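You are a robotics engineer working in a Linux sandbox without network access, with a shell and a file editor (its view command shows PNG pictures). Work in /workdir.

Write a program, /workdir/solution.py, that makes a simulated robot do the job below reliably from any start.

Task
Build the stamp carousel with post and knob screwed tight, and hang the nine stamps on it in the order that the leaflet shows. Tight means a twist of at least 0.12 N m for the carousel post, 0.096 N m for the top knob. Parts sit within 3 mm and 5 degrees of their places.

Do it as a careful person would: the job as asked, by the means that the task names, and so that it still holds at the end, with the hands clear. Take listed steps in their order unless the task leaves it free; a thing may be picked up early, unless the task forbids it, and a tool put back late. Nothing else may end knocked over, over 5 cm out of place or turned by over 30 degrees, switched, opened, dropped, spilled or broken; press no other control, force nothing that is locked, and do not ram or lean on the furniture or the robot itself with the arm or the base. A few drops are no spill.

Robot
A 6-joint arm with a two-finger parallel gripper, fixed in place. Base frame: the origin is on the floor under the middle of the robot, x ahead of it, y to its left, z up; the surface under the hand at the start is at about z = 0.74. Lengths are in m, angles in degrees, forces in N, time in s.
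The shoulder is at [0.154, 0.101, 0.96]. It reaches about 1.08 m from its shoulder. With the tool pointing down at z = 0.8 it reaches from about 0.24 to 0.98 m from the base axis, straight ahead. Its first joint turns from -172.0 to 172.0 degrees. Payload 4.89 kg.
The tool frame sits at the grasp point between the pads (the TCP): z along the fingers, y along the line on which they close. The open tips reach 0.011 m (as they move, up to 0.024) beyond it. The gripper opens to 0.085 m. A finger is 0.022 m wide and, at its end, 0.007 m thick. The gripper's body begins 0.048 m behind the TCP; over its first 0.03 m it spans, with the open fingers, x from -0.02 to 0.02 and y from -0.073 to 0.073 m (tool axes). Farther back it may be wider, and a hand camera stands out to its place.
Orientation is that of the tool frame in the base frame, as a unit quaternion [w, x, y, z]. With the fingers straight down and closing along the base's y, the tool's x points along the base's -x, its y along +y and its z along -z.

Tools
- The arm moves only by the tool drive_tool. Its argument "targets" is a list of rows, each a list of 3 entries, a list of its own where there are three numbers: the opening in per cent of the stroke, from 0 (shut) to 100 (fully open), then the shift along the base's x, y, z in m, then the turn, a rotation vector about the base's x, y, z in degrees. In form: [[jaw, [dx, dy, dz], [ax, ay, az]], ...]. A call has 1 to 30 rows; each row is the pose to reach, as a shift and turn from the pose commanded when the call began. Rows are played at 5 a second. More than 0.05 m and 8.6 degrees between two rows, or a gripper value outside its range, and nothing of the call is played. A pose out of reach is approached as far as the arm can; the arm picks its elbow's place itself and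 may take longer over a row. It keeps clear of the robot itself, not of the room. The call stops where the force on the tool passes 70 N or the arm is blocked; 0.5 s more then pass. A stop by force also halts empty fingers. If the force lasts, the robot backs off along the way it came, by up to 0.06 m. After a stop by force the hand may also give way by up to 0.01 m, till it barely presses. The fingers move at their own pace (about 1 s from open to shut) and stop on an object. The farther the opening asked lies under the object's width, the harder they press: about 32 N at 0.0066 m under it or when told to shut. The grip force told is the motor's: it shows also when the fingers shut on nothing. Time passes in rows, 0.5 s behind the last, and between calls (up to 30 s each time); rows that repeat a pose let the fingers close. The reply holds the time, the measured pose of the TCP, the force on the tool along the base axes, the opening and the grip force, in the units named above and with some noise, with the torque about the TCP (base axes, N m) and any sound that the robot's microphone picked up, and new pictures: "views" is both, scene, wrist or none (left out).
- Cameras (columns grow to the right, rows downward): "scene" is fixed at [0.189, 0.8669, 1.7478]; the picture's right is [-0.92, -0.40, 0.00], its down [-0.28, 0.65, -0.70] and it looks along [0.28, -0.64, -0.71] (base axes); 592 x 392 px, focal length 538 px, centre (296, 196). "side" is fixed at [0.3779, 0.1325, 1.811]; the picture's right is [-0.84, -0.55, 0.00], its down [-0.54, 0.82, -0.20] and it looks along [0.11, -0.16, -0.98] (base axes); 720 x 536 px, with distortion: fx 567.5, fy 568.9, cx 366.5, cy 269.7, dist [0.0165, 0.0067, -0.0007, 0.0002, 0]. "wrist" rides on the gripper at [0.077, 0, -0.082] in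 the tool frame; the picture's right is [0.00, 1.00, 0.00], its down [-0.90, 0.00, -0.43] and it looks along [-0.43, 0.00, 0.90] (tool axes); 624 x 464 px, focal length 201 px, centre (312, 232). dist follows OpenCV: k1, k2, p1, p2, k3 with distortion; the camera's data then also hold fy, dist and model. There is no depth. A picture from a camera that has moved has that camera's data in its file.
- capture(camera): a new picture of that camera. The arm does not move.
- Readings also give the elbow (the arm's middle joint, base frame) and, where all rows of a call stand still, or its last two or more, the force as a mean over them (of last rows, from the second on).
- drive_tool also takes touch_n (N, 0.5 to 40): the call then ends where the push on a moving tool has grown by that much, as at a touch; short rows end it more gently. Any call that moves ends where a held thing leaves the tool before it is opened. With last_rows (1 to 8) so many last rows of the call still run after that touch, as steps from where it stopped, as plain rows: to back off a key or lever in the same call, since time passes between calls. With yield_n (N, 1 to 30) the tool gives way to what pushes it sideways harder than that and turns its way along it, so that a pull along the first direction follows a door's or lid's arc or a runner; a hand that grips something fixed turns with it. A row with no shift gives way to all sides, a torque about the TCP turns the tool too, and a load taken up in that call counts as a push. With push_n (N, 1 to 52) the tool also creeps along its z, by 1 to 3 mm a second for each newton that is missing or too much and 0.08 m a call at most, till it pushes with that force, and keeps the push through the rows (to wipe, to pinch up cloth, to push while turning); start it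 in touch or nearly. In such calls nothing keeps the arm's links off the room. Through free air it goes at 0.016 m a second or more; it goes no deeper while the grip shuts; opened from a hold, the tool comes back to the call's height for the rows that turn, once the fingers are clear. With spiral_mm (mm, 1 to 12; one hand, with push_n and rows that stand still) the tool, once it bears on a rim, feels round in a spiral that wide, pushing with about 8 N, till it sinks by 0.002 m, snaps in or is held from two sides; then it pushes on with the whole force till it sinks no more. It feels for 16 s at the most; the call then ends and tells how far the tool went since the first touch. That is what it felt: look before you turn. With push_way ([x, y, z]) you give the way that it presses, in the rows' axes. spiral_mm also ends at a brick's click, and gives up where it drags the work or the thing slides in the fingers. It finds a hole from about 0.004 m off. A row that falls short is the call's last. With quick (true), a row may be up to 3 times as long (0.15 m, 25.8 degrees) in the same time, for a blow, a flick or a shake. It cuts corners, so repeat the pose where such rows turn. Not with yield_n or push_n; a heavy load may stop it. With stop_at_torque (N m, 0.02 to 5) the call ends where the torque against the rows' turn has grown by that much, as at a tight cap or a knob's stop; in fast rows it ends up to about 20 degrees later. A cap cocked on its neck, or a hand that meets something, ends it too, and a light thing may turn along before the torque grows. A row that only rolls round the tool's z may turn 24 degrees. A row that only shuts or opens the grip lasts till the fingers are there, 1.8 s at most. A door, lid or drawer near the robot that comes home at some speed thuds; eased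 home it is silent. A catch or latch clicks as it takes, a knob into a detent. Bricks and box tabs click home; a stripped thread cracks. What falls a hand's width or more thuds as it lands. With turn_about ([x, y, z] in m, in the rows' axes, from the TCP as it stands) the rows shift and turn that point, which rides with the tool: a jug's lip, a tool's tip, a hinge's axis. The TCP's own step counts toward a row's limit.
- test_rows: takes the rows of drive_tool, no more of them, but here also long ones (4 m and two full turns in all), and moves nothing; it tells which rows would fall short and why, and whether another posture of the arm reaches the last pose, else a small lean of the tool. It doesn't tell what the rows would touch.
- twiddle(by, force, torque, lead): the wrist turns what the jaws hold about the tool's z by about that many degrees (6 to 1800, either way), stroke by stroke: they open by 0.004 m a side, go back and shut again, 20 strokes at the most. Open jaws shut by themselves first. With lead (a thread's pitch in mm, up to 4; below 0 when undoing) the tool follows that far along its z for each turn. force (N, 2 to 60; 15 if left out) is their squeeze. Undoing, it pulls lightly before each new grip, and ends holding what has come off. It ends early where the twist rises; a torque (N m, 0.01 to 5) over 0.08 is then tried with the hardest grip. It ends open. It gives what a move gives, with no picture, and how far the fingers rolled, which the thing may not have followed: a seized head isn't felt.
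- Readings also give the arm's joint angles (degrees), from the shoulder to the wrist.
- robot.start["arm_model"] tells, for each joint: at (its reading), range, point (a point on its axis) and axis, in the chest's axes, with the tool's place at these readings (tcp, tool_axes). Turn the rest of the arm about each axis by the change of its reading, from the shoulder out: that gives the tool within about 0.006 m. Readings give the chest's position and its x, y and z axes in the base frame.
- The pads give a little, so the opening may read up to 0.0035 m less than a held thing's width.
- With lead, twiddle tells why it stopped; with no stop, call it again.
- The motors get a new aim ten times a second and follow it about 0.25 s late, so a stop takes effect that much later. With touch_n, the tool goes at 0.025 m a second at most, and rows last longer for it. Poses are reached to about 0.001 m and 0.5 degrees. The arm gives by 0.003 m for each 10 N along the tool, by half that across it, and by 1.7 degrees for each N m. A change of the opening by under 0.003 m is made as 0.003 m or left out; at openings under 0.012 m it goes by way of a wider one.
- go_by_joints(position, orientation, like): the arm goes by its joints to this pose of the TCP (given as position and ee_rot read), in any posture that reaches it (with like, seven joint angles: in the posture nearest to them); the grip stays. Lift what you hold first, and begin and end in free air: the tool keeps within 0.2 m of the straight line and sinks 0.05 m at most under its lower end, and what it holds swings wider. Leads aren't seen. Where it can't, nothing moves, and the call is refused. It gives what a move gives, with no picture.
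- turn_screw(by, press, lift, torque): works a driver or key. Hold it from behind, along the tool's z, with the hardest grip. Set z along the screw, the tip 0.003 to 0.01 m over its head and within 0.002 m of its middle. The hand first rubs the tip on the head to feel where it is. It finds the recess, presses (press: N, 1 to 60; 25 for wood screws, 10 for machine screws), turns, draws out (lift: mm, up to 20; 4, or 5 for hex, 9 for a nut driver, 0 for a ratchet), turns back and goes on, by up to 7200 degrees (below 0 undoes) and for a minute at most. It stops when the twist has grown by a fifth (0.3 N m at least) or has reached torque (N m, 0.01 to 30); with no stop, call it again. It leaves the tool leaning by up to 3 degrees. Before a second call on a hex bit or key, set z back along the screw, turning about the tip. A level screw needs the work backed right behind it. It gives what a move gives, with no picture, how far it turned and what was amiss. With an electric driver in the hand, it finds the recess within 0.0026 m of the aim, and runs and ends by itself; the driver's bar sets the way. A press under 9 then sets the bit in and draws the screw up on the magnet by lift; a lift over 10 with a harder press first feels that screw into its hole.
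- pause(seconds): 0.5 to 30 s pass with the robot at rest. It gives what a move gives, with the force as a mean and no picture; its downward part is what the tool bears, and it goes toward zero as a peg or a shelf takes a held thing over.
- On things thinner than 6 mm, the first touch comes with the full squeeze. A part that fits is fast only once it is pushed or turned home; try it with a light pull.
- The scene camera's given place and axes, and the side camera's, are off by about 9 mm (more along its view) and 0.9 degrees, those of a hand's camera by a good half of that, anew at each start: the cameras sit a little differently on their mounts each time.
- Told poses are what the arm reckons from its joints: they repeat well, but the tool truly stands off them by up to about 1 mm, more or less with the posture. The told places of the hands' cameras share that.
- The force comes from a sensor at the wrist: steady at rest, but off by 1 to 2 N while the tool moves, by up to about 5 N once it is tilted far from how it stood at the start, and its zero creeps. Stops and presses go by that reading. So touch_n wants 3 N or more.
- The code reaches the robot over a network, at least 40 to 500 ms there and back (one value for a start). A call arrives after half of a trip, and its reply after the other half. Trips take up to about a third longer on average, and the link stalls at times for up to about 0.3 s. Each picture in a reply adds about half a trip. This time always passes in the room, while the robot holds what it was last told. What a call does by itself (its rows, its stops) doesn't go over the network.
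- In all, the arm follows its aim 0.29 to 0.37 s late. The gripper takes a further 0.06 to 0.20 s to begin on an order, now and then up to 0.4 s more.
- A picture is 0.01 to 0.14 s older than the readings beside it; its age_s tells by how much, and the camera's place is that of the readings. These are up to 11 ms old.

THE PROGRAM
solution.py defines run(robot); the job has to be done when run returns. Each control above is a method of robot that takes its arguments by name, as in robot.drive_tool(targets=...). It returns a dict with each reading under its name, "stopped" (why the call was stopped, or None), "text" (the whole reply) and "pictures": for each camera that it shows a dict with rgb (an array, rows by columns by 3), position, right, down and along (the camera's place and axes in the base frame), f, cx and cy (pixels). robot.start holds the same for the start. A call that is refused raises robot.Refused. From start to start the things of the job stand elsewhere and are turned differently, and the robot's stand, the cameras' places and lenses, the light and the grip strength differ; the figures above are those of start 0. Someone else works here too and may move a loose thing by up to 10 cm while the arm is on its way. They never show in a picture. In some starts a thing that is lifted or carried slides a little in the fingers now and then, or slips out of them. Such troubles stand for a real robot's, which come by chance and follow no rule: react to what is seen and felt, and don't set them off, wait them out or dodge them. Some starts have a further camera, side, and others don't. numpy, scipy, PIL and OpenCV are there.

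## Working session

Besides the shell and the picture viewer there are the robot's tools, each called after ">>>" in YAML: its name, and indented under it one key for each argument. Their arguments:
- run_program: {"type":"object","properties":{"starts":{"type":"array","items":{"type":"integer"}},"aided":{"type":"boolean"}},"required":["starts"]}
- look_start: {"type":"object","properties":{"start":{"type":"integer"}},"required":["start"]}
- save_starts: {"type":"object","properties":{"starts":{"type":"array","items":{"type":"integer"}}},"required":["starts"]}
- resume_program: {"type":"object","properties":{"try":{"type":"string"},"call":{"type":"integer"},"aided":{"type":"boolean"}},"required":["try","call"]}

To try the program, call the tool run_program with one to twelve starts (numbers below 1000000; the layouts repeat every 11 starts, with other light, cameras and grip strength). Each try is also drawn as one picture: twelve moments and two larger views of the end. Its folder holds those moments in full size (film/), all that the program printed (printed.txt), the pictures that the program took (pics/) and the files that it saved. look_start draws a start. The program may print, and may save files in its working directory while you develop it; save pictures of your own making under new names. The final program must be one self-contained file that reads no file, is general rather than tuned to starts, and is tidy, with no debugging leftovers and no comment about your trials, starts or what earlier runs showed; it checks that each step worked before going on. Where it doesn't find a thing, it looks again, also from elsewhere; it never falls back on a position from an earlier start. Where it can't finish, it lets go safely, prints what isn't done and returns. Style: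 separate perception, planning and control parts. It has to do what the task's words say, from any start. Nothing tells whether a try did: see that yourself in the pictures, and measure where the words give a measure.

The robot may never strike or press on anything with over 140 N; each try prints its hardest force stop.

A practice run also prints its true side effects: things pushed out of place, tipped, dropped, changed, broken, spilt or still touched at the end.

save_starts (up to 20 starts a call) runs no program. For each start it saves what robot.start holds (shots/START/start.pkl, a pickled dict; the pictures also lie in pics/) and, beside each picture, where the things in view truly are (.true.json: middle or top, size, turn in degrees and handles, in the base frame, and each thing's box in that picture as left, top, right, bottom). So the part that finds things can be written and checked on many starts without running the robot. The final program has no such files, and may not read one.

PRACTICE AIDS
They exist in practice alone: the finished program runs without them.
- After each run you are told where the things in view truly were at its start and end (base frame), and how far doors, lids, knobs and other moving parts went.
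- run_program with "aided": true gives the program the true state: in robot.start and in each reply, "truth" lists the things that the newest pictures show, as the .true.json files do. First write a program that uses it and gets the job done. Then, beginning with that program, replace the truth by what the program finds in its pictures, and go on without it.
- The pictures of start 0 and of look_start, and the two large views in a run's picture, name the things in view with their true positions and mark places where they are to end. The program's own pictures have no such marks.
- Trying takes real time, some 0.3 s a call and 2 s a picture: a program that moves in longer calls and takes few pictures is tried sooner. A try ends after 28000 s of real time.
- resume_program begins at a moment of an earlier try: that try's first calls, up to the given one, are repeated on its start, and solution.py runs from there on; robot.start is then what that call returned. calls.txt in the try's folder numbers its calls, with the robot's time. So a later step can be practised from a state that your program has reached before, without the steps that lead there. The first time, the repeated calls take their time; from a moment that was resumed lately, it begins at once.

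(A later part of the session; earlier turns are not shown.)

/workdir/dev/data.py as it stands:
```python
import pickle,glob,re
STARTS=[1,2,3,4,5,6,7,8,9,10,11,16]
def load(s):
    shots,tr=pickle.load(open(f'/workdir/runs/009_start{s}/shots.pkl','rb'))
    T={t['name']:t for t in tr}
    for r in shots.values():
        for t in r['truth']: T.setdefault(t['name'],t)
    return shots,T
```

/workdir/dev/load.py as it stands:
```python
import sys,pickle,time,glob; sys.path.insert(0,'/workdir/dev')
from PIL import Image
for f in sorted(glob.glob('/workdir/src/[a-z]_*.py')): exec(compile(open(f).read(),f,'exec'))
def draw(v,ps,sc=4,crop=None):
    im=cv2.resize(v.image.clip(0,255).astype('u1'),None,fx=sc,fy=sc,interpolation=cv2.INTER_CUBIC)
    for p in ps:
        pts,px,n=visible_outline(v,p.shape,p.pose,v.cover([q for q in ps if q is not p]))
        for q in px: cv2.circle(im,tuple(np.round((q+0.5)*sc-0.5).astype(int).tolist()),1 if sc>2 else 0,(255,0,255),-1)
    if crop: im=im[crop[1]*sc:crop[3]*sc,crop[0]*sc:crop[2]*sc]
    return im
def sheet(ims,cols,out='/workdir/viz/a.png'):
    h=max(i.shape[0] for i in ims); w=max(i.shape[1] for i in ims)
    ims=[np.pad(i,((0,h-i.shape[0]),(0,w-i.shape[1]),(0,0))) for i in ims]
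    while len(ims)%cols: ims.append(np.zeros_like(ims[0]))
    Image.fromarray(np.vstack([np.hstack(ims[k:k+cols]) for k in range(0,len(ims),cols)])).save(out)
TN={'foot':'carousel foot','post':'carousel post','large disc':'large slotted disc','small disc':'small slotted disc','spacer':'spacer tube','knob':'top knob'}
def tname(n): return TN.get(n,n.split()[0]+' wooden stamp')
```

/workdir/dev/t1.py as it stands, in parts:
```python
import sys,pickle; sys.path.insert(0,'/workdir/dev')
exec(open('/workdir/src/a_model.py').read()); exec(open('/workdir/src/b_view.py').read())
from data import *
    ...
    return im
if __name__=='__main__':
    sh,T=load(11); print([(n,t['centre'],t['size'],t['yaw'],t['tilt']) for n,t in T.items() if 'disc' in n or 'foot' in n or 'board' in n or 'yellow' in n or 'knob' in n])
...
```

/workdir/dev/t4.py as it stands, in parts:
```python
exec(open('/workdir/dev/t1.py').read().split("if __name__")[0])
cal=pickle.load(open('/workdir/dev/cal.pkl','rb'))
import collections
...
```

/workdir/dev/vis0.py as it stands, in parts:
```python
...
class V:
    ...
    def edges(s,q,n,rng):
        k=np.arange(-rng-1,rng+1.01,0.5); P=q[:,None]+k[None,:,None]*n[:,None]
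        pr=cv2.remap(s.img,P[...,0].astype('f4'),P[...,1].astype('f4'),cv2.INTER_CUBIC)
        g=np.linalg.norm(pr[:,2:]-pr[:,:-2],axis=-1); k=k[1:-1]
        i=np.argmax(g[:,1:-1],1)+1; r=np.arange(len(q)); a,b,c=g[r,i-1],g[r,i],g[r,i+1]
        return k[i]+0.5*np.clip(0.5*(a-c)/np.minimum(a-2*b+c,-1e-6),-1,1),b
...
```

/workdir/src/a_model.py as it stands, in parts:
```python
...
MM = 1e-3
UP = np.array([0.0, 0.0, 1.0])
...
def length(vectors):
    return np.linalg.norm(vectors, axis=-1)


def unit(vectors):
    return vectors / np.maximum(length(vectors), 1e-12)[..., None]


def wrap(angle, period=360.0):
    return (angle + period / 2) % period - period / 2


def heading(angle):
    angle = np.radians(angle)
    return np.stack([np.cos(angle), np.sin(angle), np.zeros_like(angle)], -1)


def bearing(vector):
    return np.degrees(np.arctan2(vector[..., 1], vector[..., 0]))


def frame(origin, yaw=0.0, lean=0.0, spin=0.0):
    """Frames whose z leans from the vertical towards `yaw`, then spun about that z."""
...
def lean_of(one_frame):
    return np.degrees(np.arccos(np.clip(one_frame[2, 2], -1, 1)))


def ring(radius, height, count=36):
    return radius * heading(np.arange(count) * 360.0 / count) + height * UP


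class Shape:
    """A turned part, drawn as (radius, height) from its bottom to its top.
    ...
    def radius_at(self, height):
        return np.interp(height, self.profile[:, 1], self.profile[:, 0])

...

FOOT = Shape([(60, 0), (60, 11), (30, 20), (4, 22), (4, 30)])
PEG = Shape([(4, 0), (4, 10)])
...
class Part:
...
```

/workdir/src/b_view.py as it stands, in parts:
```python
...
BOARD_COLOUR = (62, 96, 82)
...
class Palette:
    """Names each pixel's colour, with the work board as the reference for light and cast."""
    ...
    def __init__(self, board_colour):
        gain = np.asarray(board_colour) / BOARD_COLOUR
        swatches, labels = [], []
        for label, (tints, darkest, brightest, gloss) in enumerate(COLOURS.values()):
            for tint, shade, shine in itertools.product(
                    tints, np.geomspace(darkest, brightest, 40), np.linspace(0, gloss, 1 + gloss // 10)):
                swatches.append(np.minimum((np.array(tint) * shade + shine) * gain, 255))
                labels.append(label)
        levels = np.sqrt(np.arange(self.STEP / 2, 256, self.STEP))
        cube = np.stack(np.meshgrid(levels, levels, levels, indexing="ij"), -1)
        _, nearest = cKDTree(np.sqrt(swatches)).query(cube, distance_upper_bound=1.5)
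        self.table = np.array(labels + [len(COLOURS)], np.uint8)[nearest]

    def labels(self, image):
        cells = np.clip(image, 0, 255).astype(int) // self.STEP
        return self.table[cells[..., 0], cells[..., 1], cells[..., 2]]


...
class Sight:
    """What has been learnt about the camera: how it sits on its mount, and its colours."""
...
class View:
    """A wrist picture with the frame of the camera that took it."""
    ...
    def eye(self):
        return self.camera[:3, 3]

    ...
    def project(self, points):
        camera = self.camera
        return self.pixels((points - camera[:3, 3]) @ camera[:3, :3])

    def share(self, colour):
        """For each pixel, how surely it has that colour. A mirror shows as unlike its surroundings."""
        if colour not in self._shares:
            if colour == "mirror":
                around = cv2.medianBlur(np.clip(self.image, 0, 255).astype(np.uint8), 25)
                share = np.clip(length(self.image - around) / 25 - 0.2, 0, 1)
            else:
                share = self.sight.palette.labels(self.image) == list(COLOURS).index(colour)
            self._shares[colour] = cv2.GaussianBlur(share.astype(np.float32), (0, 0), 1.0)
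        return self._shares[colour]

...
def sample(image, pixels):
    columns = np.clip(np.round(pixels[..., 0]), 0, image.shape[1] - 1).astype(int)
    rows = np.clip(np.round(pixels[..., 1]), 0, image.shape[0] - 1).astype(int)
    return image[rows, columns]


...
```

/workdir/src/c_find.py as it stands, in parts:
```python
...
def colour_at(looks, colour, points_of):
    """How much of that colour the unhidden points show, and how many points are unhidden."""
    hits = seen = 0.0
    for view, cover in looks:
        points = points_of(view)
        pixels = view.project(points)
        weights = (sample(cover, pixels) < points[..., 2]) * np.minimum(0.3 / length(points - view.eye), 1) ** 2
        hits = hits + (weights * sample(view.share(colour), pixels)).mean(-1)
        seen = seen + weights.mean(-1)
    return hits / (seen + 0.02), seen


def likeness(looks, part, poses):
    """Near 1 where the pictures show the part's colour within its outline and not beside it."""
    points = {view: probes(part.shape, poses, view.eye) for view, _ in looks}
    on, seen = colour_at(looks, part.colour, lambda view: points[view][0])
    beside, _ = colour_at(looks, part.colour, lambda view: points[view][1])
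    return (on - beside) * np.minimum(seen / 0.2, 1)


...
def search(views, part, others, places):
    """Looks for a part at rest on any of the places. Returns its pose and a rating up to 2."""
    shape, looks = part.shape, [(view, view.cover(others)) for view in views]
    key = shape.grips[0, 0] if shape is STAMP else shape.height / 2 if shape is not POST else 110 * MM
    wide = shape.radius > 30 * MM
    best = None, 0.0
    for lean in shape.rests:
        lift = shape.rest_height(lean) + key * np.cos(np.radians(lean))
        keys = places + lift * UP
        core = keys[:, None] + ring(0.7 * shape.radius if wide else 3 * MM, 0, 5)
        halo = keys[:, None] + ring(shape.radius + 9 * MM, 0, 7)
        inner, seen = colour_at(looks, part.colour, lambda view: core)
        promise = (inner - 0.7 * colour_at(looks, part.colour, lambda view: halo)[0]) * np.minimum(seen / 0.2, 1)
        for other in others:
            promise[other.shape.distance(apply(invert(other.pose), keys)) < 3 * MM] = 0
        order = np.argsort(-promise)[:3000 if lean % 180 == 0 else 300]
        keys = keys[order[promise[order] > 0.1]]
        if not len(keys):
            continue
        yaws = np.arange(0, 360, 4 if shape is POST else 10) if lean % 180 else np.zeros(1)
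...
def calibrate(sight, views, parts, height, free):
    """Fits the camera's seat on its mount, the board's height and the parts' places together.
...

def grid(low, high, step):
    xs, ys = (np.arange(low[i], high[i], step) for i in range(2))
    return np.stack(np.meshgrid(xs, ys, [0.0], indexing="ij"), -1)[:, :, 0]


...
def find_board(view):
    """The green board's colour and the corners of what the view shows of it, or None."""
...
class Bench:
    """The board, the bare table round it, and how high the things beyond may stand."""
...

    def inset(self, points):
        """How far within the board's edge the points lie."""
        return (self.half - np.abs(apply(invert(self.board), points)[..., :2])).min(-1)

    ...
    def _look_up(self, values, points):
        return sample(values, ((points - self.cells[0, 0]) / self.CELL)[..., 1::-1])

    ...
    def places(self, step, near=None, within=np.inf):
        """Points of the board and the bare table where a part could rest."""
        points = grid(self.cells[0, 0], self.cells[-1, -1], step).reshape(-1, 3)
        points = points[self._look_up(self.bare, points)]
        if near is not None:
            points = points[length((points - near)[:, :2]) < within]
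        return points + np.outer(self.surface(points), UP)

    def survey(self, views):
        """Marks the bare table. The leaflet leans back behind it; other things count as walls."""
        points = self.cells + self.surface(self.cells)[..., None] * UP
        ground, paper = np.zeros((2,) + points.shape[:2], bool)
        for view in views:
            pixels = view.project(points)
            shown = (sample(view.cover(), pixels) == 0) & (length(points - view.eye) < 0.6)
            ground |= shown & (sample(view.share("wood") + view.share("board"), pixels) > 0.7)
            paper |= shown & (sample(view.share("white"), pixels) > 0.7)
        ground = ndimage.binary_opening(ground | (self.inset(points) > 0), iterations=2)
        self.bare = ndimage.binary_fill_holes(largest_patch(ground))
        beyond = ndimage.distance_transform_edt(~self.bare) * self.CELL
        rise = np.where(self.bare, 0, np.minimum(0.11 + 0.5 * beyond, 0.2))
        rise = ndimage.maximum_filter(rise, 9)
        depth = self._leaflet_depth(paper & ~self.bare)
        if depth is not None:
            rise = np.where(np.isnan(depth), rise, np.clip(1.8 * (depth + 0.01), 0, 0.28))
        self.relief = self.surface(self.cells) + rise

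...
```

View /workdir/viz/a.png

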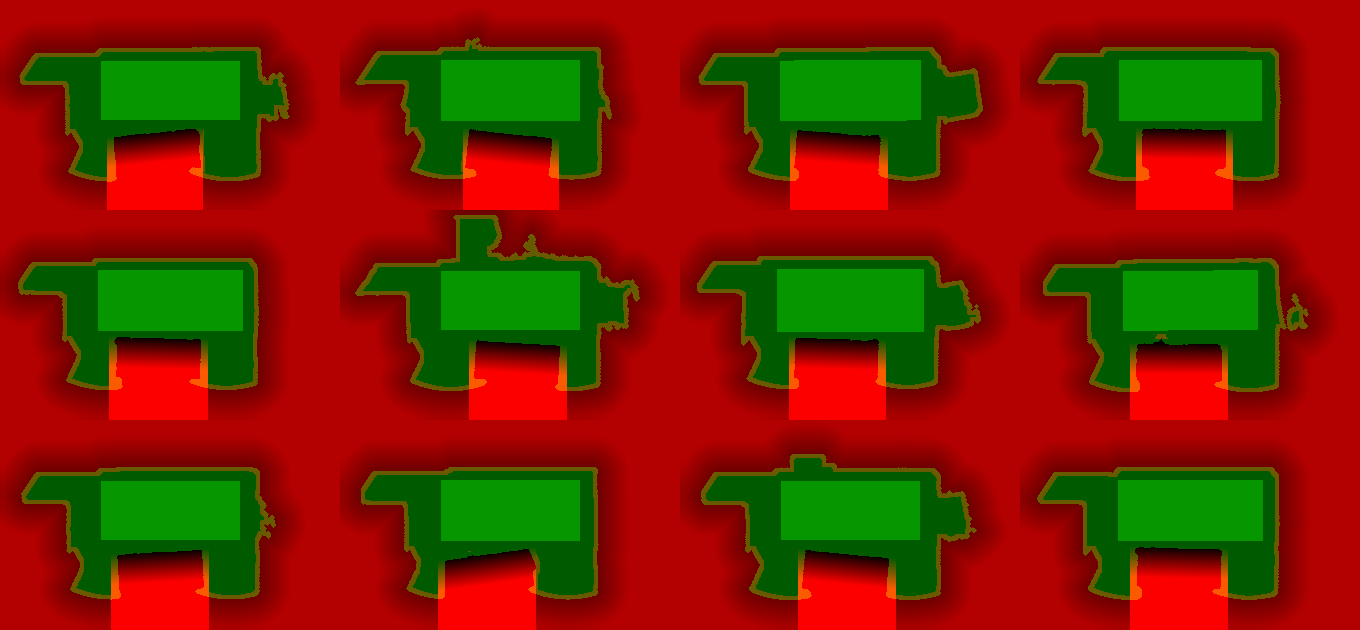

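```bash
cd /workdir && python3 - <<'E'
s=open('src/a_model.py').read()
s=s.replace('''FOOT = Shape(''','''class Edge:
    """A straight edge of the board along its frame's y, with the board on the side of -x."""

    sections = ()
    height = 0.0

    def __init__(self, half_length):
        self.points = np.outer(np.arange(0.02 - half_length, half_length - 0.02, 5 * MM), [0, 1, 0])

    def outline(self, eye):
        points = self.points if eye[0] < 0 else self.points[:0]
        return points, np.tile(unit(np.array([eye[2], 0, -eye[0]])), (len(points), 1))


FOOT = Shape(''',1)
open('src/a_model.py','w').write(s)
s=open('src/c_find.py').read()
s=s.replace("weights = (sample(cover, pixels) < points[..., 2]) *","weights = (sample(cover, pixels) < points[..., 2] - 5 * MM) *")
s=s.replace('''    def inset(self, points):''','''    def edges(self):
        turns = [(90 * k, self.half[k % 2], self.half[1 - k % 2]) for k in range(4)]
        return [Part("board", Edge(along), "board", self.board @ frame(out * heading(turn) + self.height * UP, turn))
                for turn, out, along in turns]

    def inset(self, points):''')
s=s.replace('''def grid(low''','''def corners_of(edges):
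    """Where each of the board's edges meets the next."""
    normals = np.array([edge.pose[:2, 0] for edge in edges])
    offsets = np.array([edge.pose[:2, 0] @ edge.pose[:2, 3] for edge in edges])
    return np.array([np.linalg.solve(normals[[k - 1, k]], offsets[[k - 1, k]]) for k in range(4)])


def grid(low''')
s=s.replace('''            ground |= shown & (sample(view.share("wood") + view.share("board"), pixels) > 0.7)''','''            lit = sample(view.image[..., 1], pixels) > 0.9 * view.sight.palette.board_colour[1]
            ground |= shown & lit & (sample(view.share("wood"), pixels) > 0.7)''')
s=s.replace("(self.inset(points) > 0), iterations=2)","(self.inset(points) > -0.01), iterations=2)")
open('src/c_find.py','w').write(s)
s=open('src/b_view.py').read()
s=s.replace("        gain = np.asarray(board_colour) / BOARD_COLOUR","        self.board_colour = board_colour\n        gain = board_colour / BOARD_COLOUR")
open('src/b_view.py','w').write(s)
E
cat > dev/t6.py <<'E'
exec(open('/workdir/dev/load.py').read())
from data import *
import os
def prep(st):
    sh,T=load(st); sg=Sight(np.eye(4)); V={k:View(r,sg) for k,r in sh.items()}
    col,corners=find_board(V['first']); sg.palette=Palette(col); B=Bench(corners,0.746)
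    foot=Part('foot',FOOT,'black'); foot.pose,r=search([V['first']],foot,[],B.places(0.006,B.centre,0.3))
    E=B.edges(); h,s=calibrate(sg,[V[k] for k in V if k.startswith(('cal','s0','s3'))],[foot]+E,0.746,[6e-3]*3+[.7]*3)
    B=Bench(corners_of(E),h); B.survey([V[k] for k in('first','s0','s3','jaw50','leafA')])
    return V,T,sg,B,foot,(r,h,s)
if __name__=='__main__' and len(sys.argv)>1:
  cal=pickle.load(open('/workdir/dev/cal.pkl','rb')); ims=[]; out={}
  for st in STARTS:
    t0=time.time(); V,T,sg,B,foot,info=prep(st); out[st]=(sg.mount,sg.palette,B,foot.pose)
    print(st,np.round(info,4),(B.half*2).round(4),((sg.mount-cal[st][0])[:3,3]*1e3).round(1),((foot.middle-T['carousel foot']['centre'])[:2]*1e3).round(1),'%.1fs'%(time.time()-t0))
    v=V['jaw50']; c=v.project(np.array(T['carousel post']['centre'])).astype(int); sl=np.s_[c[1]-60:c[1]+70,max(c[0]-75,0):c[0]+75]
    ims.append(np.hstack([v.image[sl].astype('u1'),np.repeat((v.share('mirror')[sl]*255).astype('u1')[...,None],3,2)]))
  pickle.dump(out,open('/workdir/dev/prep.pkl','wb'))
  sheet([cv2.resize(i,None,fx=1.5,fy=1.5) for i in ims],4)
E
python3 dev/t6.py x
```

```text
1 [1.8153 0.7455 0.9182] [0.3084 0.6986] [-0.1 -0.8 -0.1] [-1.1  0. ] 1.0s
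2 [1.858  0.7456 0.9051] [0.3085 0.6971] [-0.1 -0.6  0. ] [-0.8 -0.7] 1.2s
3 [1.8274 0.7471 0.9111] [0.3076 0.7005] [ 0.  -0.4 -0.2] [ 1.8 -0.6] 1.0s
4 [1.8022 0.7449 0.8361] [0.308  0.6987] [-0.1 -0.5 -0.3] [-1.4 -0.5] 1.0s
5 [1.7798 0.7461 0.9075] [0.3087 0.698 ] [-0.1 -0.3 -0.1] [0.4 0.5] 1.0s
6 [1.6798 0.7453 0.7688] [0.3083 0.6975] [-0.  -0.5  0.3] [-0.5 -1. ] 1.2s
7 [1.774  0.7462 0.9185] [0.3085 0.6997] [ 0.1 -0.8 -0.2] [ 0.4 -1.3] 1.1s
8 [1.555  0.7447 0.9176] [0.3083 0.6973] [-0.  -0.5 -0.2] [ 0.5 -0.7] 1.2s
9 [1.6727 0.7455 0.8192] [0.3089 0.6986] [-0.1 -0.4 -0.2] [-0.6  0.2] 1.2s
10 [1.6047 0.7458 0.8899] [0.3079 0.6989] [ 0.  -0.5 -0.5] [-0.4  0.3] 1.0s
11 [1.7964 0.7465 0.9163] [0.3068 0.6988] [ 0.3 -0.6 -0.3] [0.7 0.1] 1.1s
16 [1.6732 0.7458 0.8474] [0.3081 0.699 ] [-0.1 -0.7 -0.3] [-0.4 -0.7] 1.1s
```

View /workdir/viz/a.png

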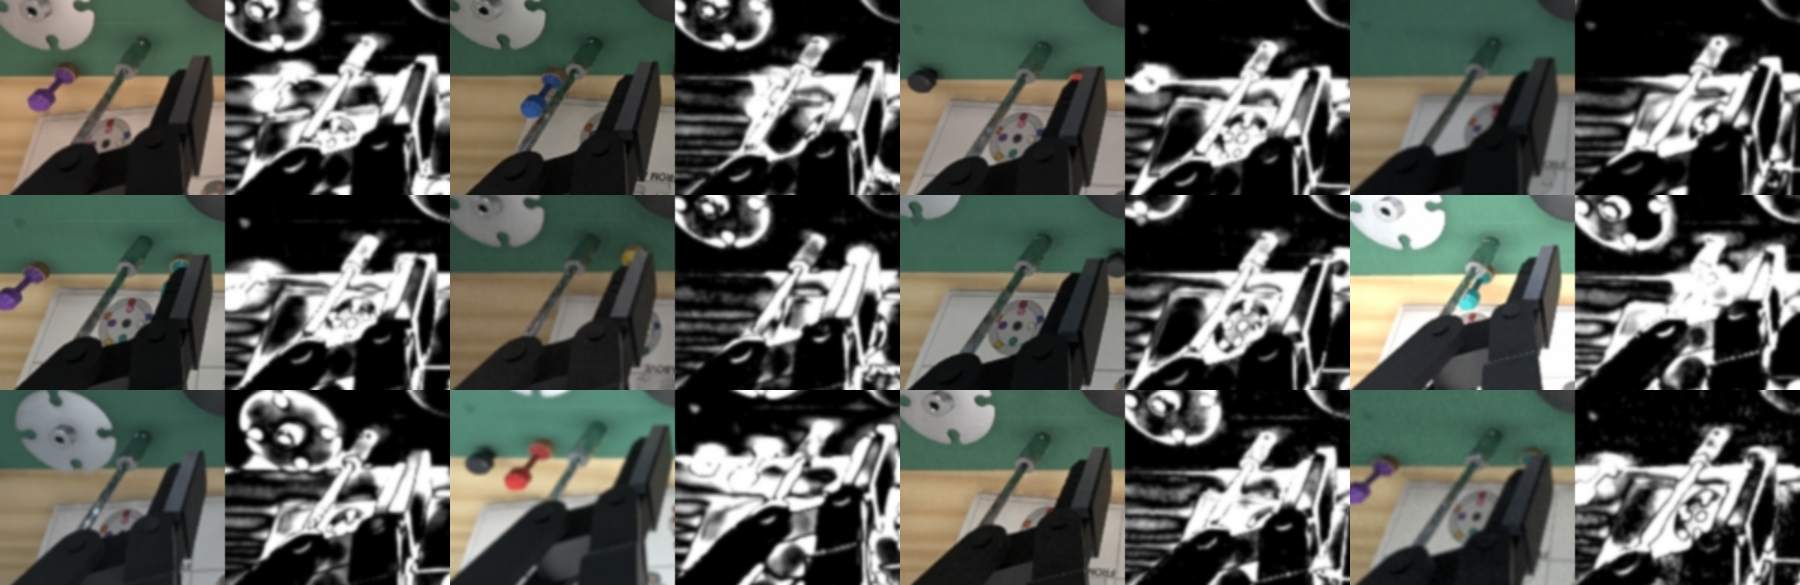

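```bash
cd /workdir && python3 - <<'E'
s=open('src/b_view.py').read()
a=s.index('            if colour == "mirror":'); b=s.index('            else:\n                share = self.sight')
s=s[:a]+'''            if colour == "mirror":
                grey, window = self.image.mean(2), np.ones((21, 21), np.uint8)
                dip, bump = (cv2.morphologyEx(grey, kind, window) for kind in (cv2.MORPH_BLACKHAT, cv2.MORPH_TOPHAT))
                share = np.clip(np.maximum(dip, bump) / grey.clip(20) * 6 - 0.4, 0, 1)
'''+s[b:]
open('src/b_view.py','w').write(s)
s=open('src/c_find.py').read()
s=s.replace('''def likeness(looks, part, poses):
    """Near 1 where the pictures show the part's colour within its outline and not beside it."""
''','''def streak(looks, shape, poses):
    """Near 1 where the pictures show a streak of the part's width, whatever its colour."""
    heights = np.linspace(0, shape.height, 33)[1::2, None]
    spine = poses[:, None, :3, 3] + heights * poses[:, None, :3, 2]
    hits = seen = 0.0
    for view, cover in looks:
        aside = (shape.radius_at(heights) + 3.5 * MM) * unit(np.cross(poses[:, None, :3, 2], spine - view.eye))
        pixels = view.project(np.stack([spine - aside, spine, spine + aside]))
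        left, middle, right = sample(view.image, pixels)
        contrast = np.minimum(length(middle - left), length(middle - right)) - 0.5 * length(left - right)
        weights = (sample(cover, pixels) < spine[..., 2]).all(0)
        hits = hits + (weights * np.clip(contrast / 20, 0, 1)).mean(-1)
        seen = seen + weights.mean(-1)
    return hits / (seen + 0.15)


def likeness(looks, part, poses):
    """Near 1 where the pictures show the part's colour within its outline and not beside it."""
    if part.colour == "mirror":
        return streak(looks, part.shape, poses)
''')
s=s.replace("key = shape.grips[0, 0] if shape is STAMP else shape.height / 2 if shape is not POST else 110 * MM","key = shape.grips[-1, 0] if shape in (STAMP, POST) else shape.height / 2")
s=s.replace('''        core = keys[:, None] + ring(0.7 * shape.radius if wide else 3 * MM, 0, 5)
        halo = keys[:, None] + ring(shape.radius + 9 * MM, 0, 7)
''','''        core = ring(0.7 * shape.radius if wide else 3 * MM, 0, 5)
        keys = keys[colour_at(looks, part.colour, lambda view: keys[:, None] + core[:2])[0] > 0.15]
        core, halo = keys[:, None] + core, keys[:, None] + ring(shape.radius + 9 * MM, 0, 7)
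''')
open('src/c_find.py','w').write(s)
E
cat > dev/t7.py <<'E'
exec(open('/workdir/dev/load.py').read())
from data import *
PR=pickle.load(open('/workdir/dev/prep.pkl','rb'))
for st in STARTS:
    t0=time.time(); sh,T=load(st); m,pal,B,fp=PR[st]; sg=Sight(m,pal); V={k:View(r,sg) for k,r in sh.items()}
    vs=[V[k] for k in sys.argv[1].split(',')]
    ps=[Part('large disc',LARGE_DISC,'white'),Part('small disc',SMALL_DISC,'white')]+[Part(c+' stamp',STAMP,c) for c in 'red orange yellow green blue pink purple teal white'.split()]+[Part('spacer',SPACER,'black'),Part('knob',KNOB,'black'),Part('post',POST,'mirror')]
    found=[Part('foot',FOOT,'black',fp)]; txt=''; pl=B.places(0.004); F=(found[0].middle-T['carousel foot']['centre'])[:2]*1e3
    for p in ps:
        p.pose,r=search(vs,p,found,pl)
        if p.pose is None: txt+=f' {p.name} NONE'; continue
        found.append(p); t=T[tname(p.name)]; e=(p.middle-t['centre'])[:2]*1e3
        bad=length(e-F)>(2.5 if t['tilt']<5 else 4) or abs(lean_of(p.pose)-t['tilt'])>10 or (t['tilt']>30 and abs(wrap(bearing(p.pose[:3,2])-t['yaw']+90))>5 and p.shape is STAMP)
        txt+=f" {p.name[:3]} {r:.1f}"+(f"!!{(e-F).round()} {lean_of(p.pose):.0f} {bearing(p.pose[:3,2]):.0f}/{t['yaw']}" if bad else '')
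    print(st,txt,'%.1fs'%(time.time()-t0))
E
python3 dev/t7.py first,s0,s3,cal2,cal3,cal5,jaw50,leafA
```

```text
1  lar 1.9 sma 1.9 red 1.8 ora 1.8 yel 1.8 gre 1.7 blu 1.8 pin 1.8 pur 1.7 tea 1.8 whi 1.7 spa 1.8 kno 1.9 pos 1.6 17.6s
2  lar 1.9 sma 1.9 red 1.8 ora 1.8 yel 1.8 gre 1.7 blu 1.3!![3. 1.] 0 0/59.0 pin 1.8 pur 1.8 tea 1.7 whi 1.7 spa 1.7 kno 1.9 pos 1.4 18.6s
3  lar 1.9 sma 1.8 red 1.7 ora 1.8 yel 1.8 gre 1.7 blu 1.7 pin 1.6 pur 1.9 tea 1.8 whi 1.7 spa 1.8 kno 1.9 pos 1.7 14.7s
4  lar 1.8 sma 1.7 red 1.7 ora 1.8 yel 1.8 gre 1.7 blu 1.8 pin 1.7 pur 1.6 tea 1.6 whi 1.6 spa 1.7 kno 1.5 pos 1.6 17.6s
5  lar 1.9 sma 1.9 red 1.8 ora 1.8 yel 1.5!![0. 0.] 91 -84/11.0 gre 1.8 blu 1.9 pin 1.8 pur 1.8 tea 1.7 whi 1.8 spa 1.8 kno 1.9 pos 1.7 15.4s
6  lar 1.9 sma 1.8 red 1.8 ora 1.8 yel 1.8 gre 1.6 blu 1.8 pin 1.8 pur 1.7 tea 1.7 whi 1.8 spa 1.8 kno 1.8!![ 3. -2.] 66 144/-145.0 pos 1.3 14.0s
7  lar 1.9 sma 1.8 red 1.4!![-2. -1.] 93 -79/-170.0 ora 1.8 yel 1.8 gre 1.8 blu 1.6!![-0. -1.] 91 -86/-177.0 pin 1.8 pur 1.6 tea 1.8 whi 1.8 spa 1.9 kno 1.9 pos 1.7 14.0s
8  lar 1.4 sma 1.3 red 1.9 ora 1.8 yel 1.8 gre 1.8 blu 1.9 pin 1.9 pur 1.4 tea 1.3 whi 1.0!![ -94. -950.] 91 75/-179.0 spa 1.9 kno 1.9 pos 1.6 16.8s
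9  lar 1.9 sma 1.8 red 1.9 ora 1.8 yel 1.9 gre 1.6 blu 1.8 pin 1.8 pur 1.8 tea 1.6 whi 1.1!![ 176. -195.] 92 -86/3.0 spa 1.9 kno 1.8 pos 1.5 14.0s
10  lar 1.8 sma 1.7 red 1.6 ora 1.8 yel 1.7 gre 1.7 blu 1.5 pin 1.8 pur 1.8 tea 1.7 whi 1.8 spa 1.7 kno 1.9 pos 1.5 13.6s
11  lar 1.9 sma 1.8 red 1.9 ora 1.9 yel 1.5!![-0. -1.] 92 -93/177.0 gre 1.7 blu 1.8 pin 1.8 pur 1.9 tea 1.8 whi 1.5 spa 1.9 kno 1.5!![ 0. -1.] 0 0/-159.0 pos 1.7 12.4s
16  lar 1.7 sma 1.8 red 1.7 ora 1.8 yel 1.2!![ 0. -7.] 91 -84/11.0 gre 1.7 blu 1.8 pin 1.8 pur 1.6 tea 1.6 whi 1.6 spa 1.7 kno 1.8 pos 1.5 17.6s
```

```bash
cd /workdir && cat > dev/t8.py <<'E'
exec(open('/workdir/dev/load.py').read())
from data import *
PR=pickle.load(open('/workdir/dev/prep.pkl','rb')); ims=[]
for st,name,k in ((8,'white','s3'),(9,'white','s3'),(11,'knob','s0'),(6,'knob','s0'),(16,'yellow','s0'),(2,'blue','s0')):
    sh,T=load(st); m,pal,B,fp=PR[st]; sg=Sight(m,pal); v=View(sh[k],sg)
    t=np.array(T[tname(name)]['centre']); c=v.project(t).astype(int); sl=np.s_[c[1]-40:c[1]+40,c[0]-50:c[0]+50]
    cols=np.array([x[0][0] for x in COLOURS.values()]+[(255,0,255)],'u1')
    print(st,B._look_up(B.bare,t+np.array([[0,d,0] for d in(-.03,0,.03,.04)])))
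    ims.append(cv2.resize(np.vstack([v.image[sl].astype('u1'),cols[pal.labels(v.image)][sl]]),None,fx=3,fy=3,interpolation=cv2.INTER_NEAREST))
sheet(ims,6)
E
python3 dev/t8.py
```

```text
8 [ True False False False]
9 [False False False False]
11 [ True  True  True  True]
6 [ True  True  True  True]
16 [ True  True  True  True]
2 [ True  True  True  True]
```

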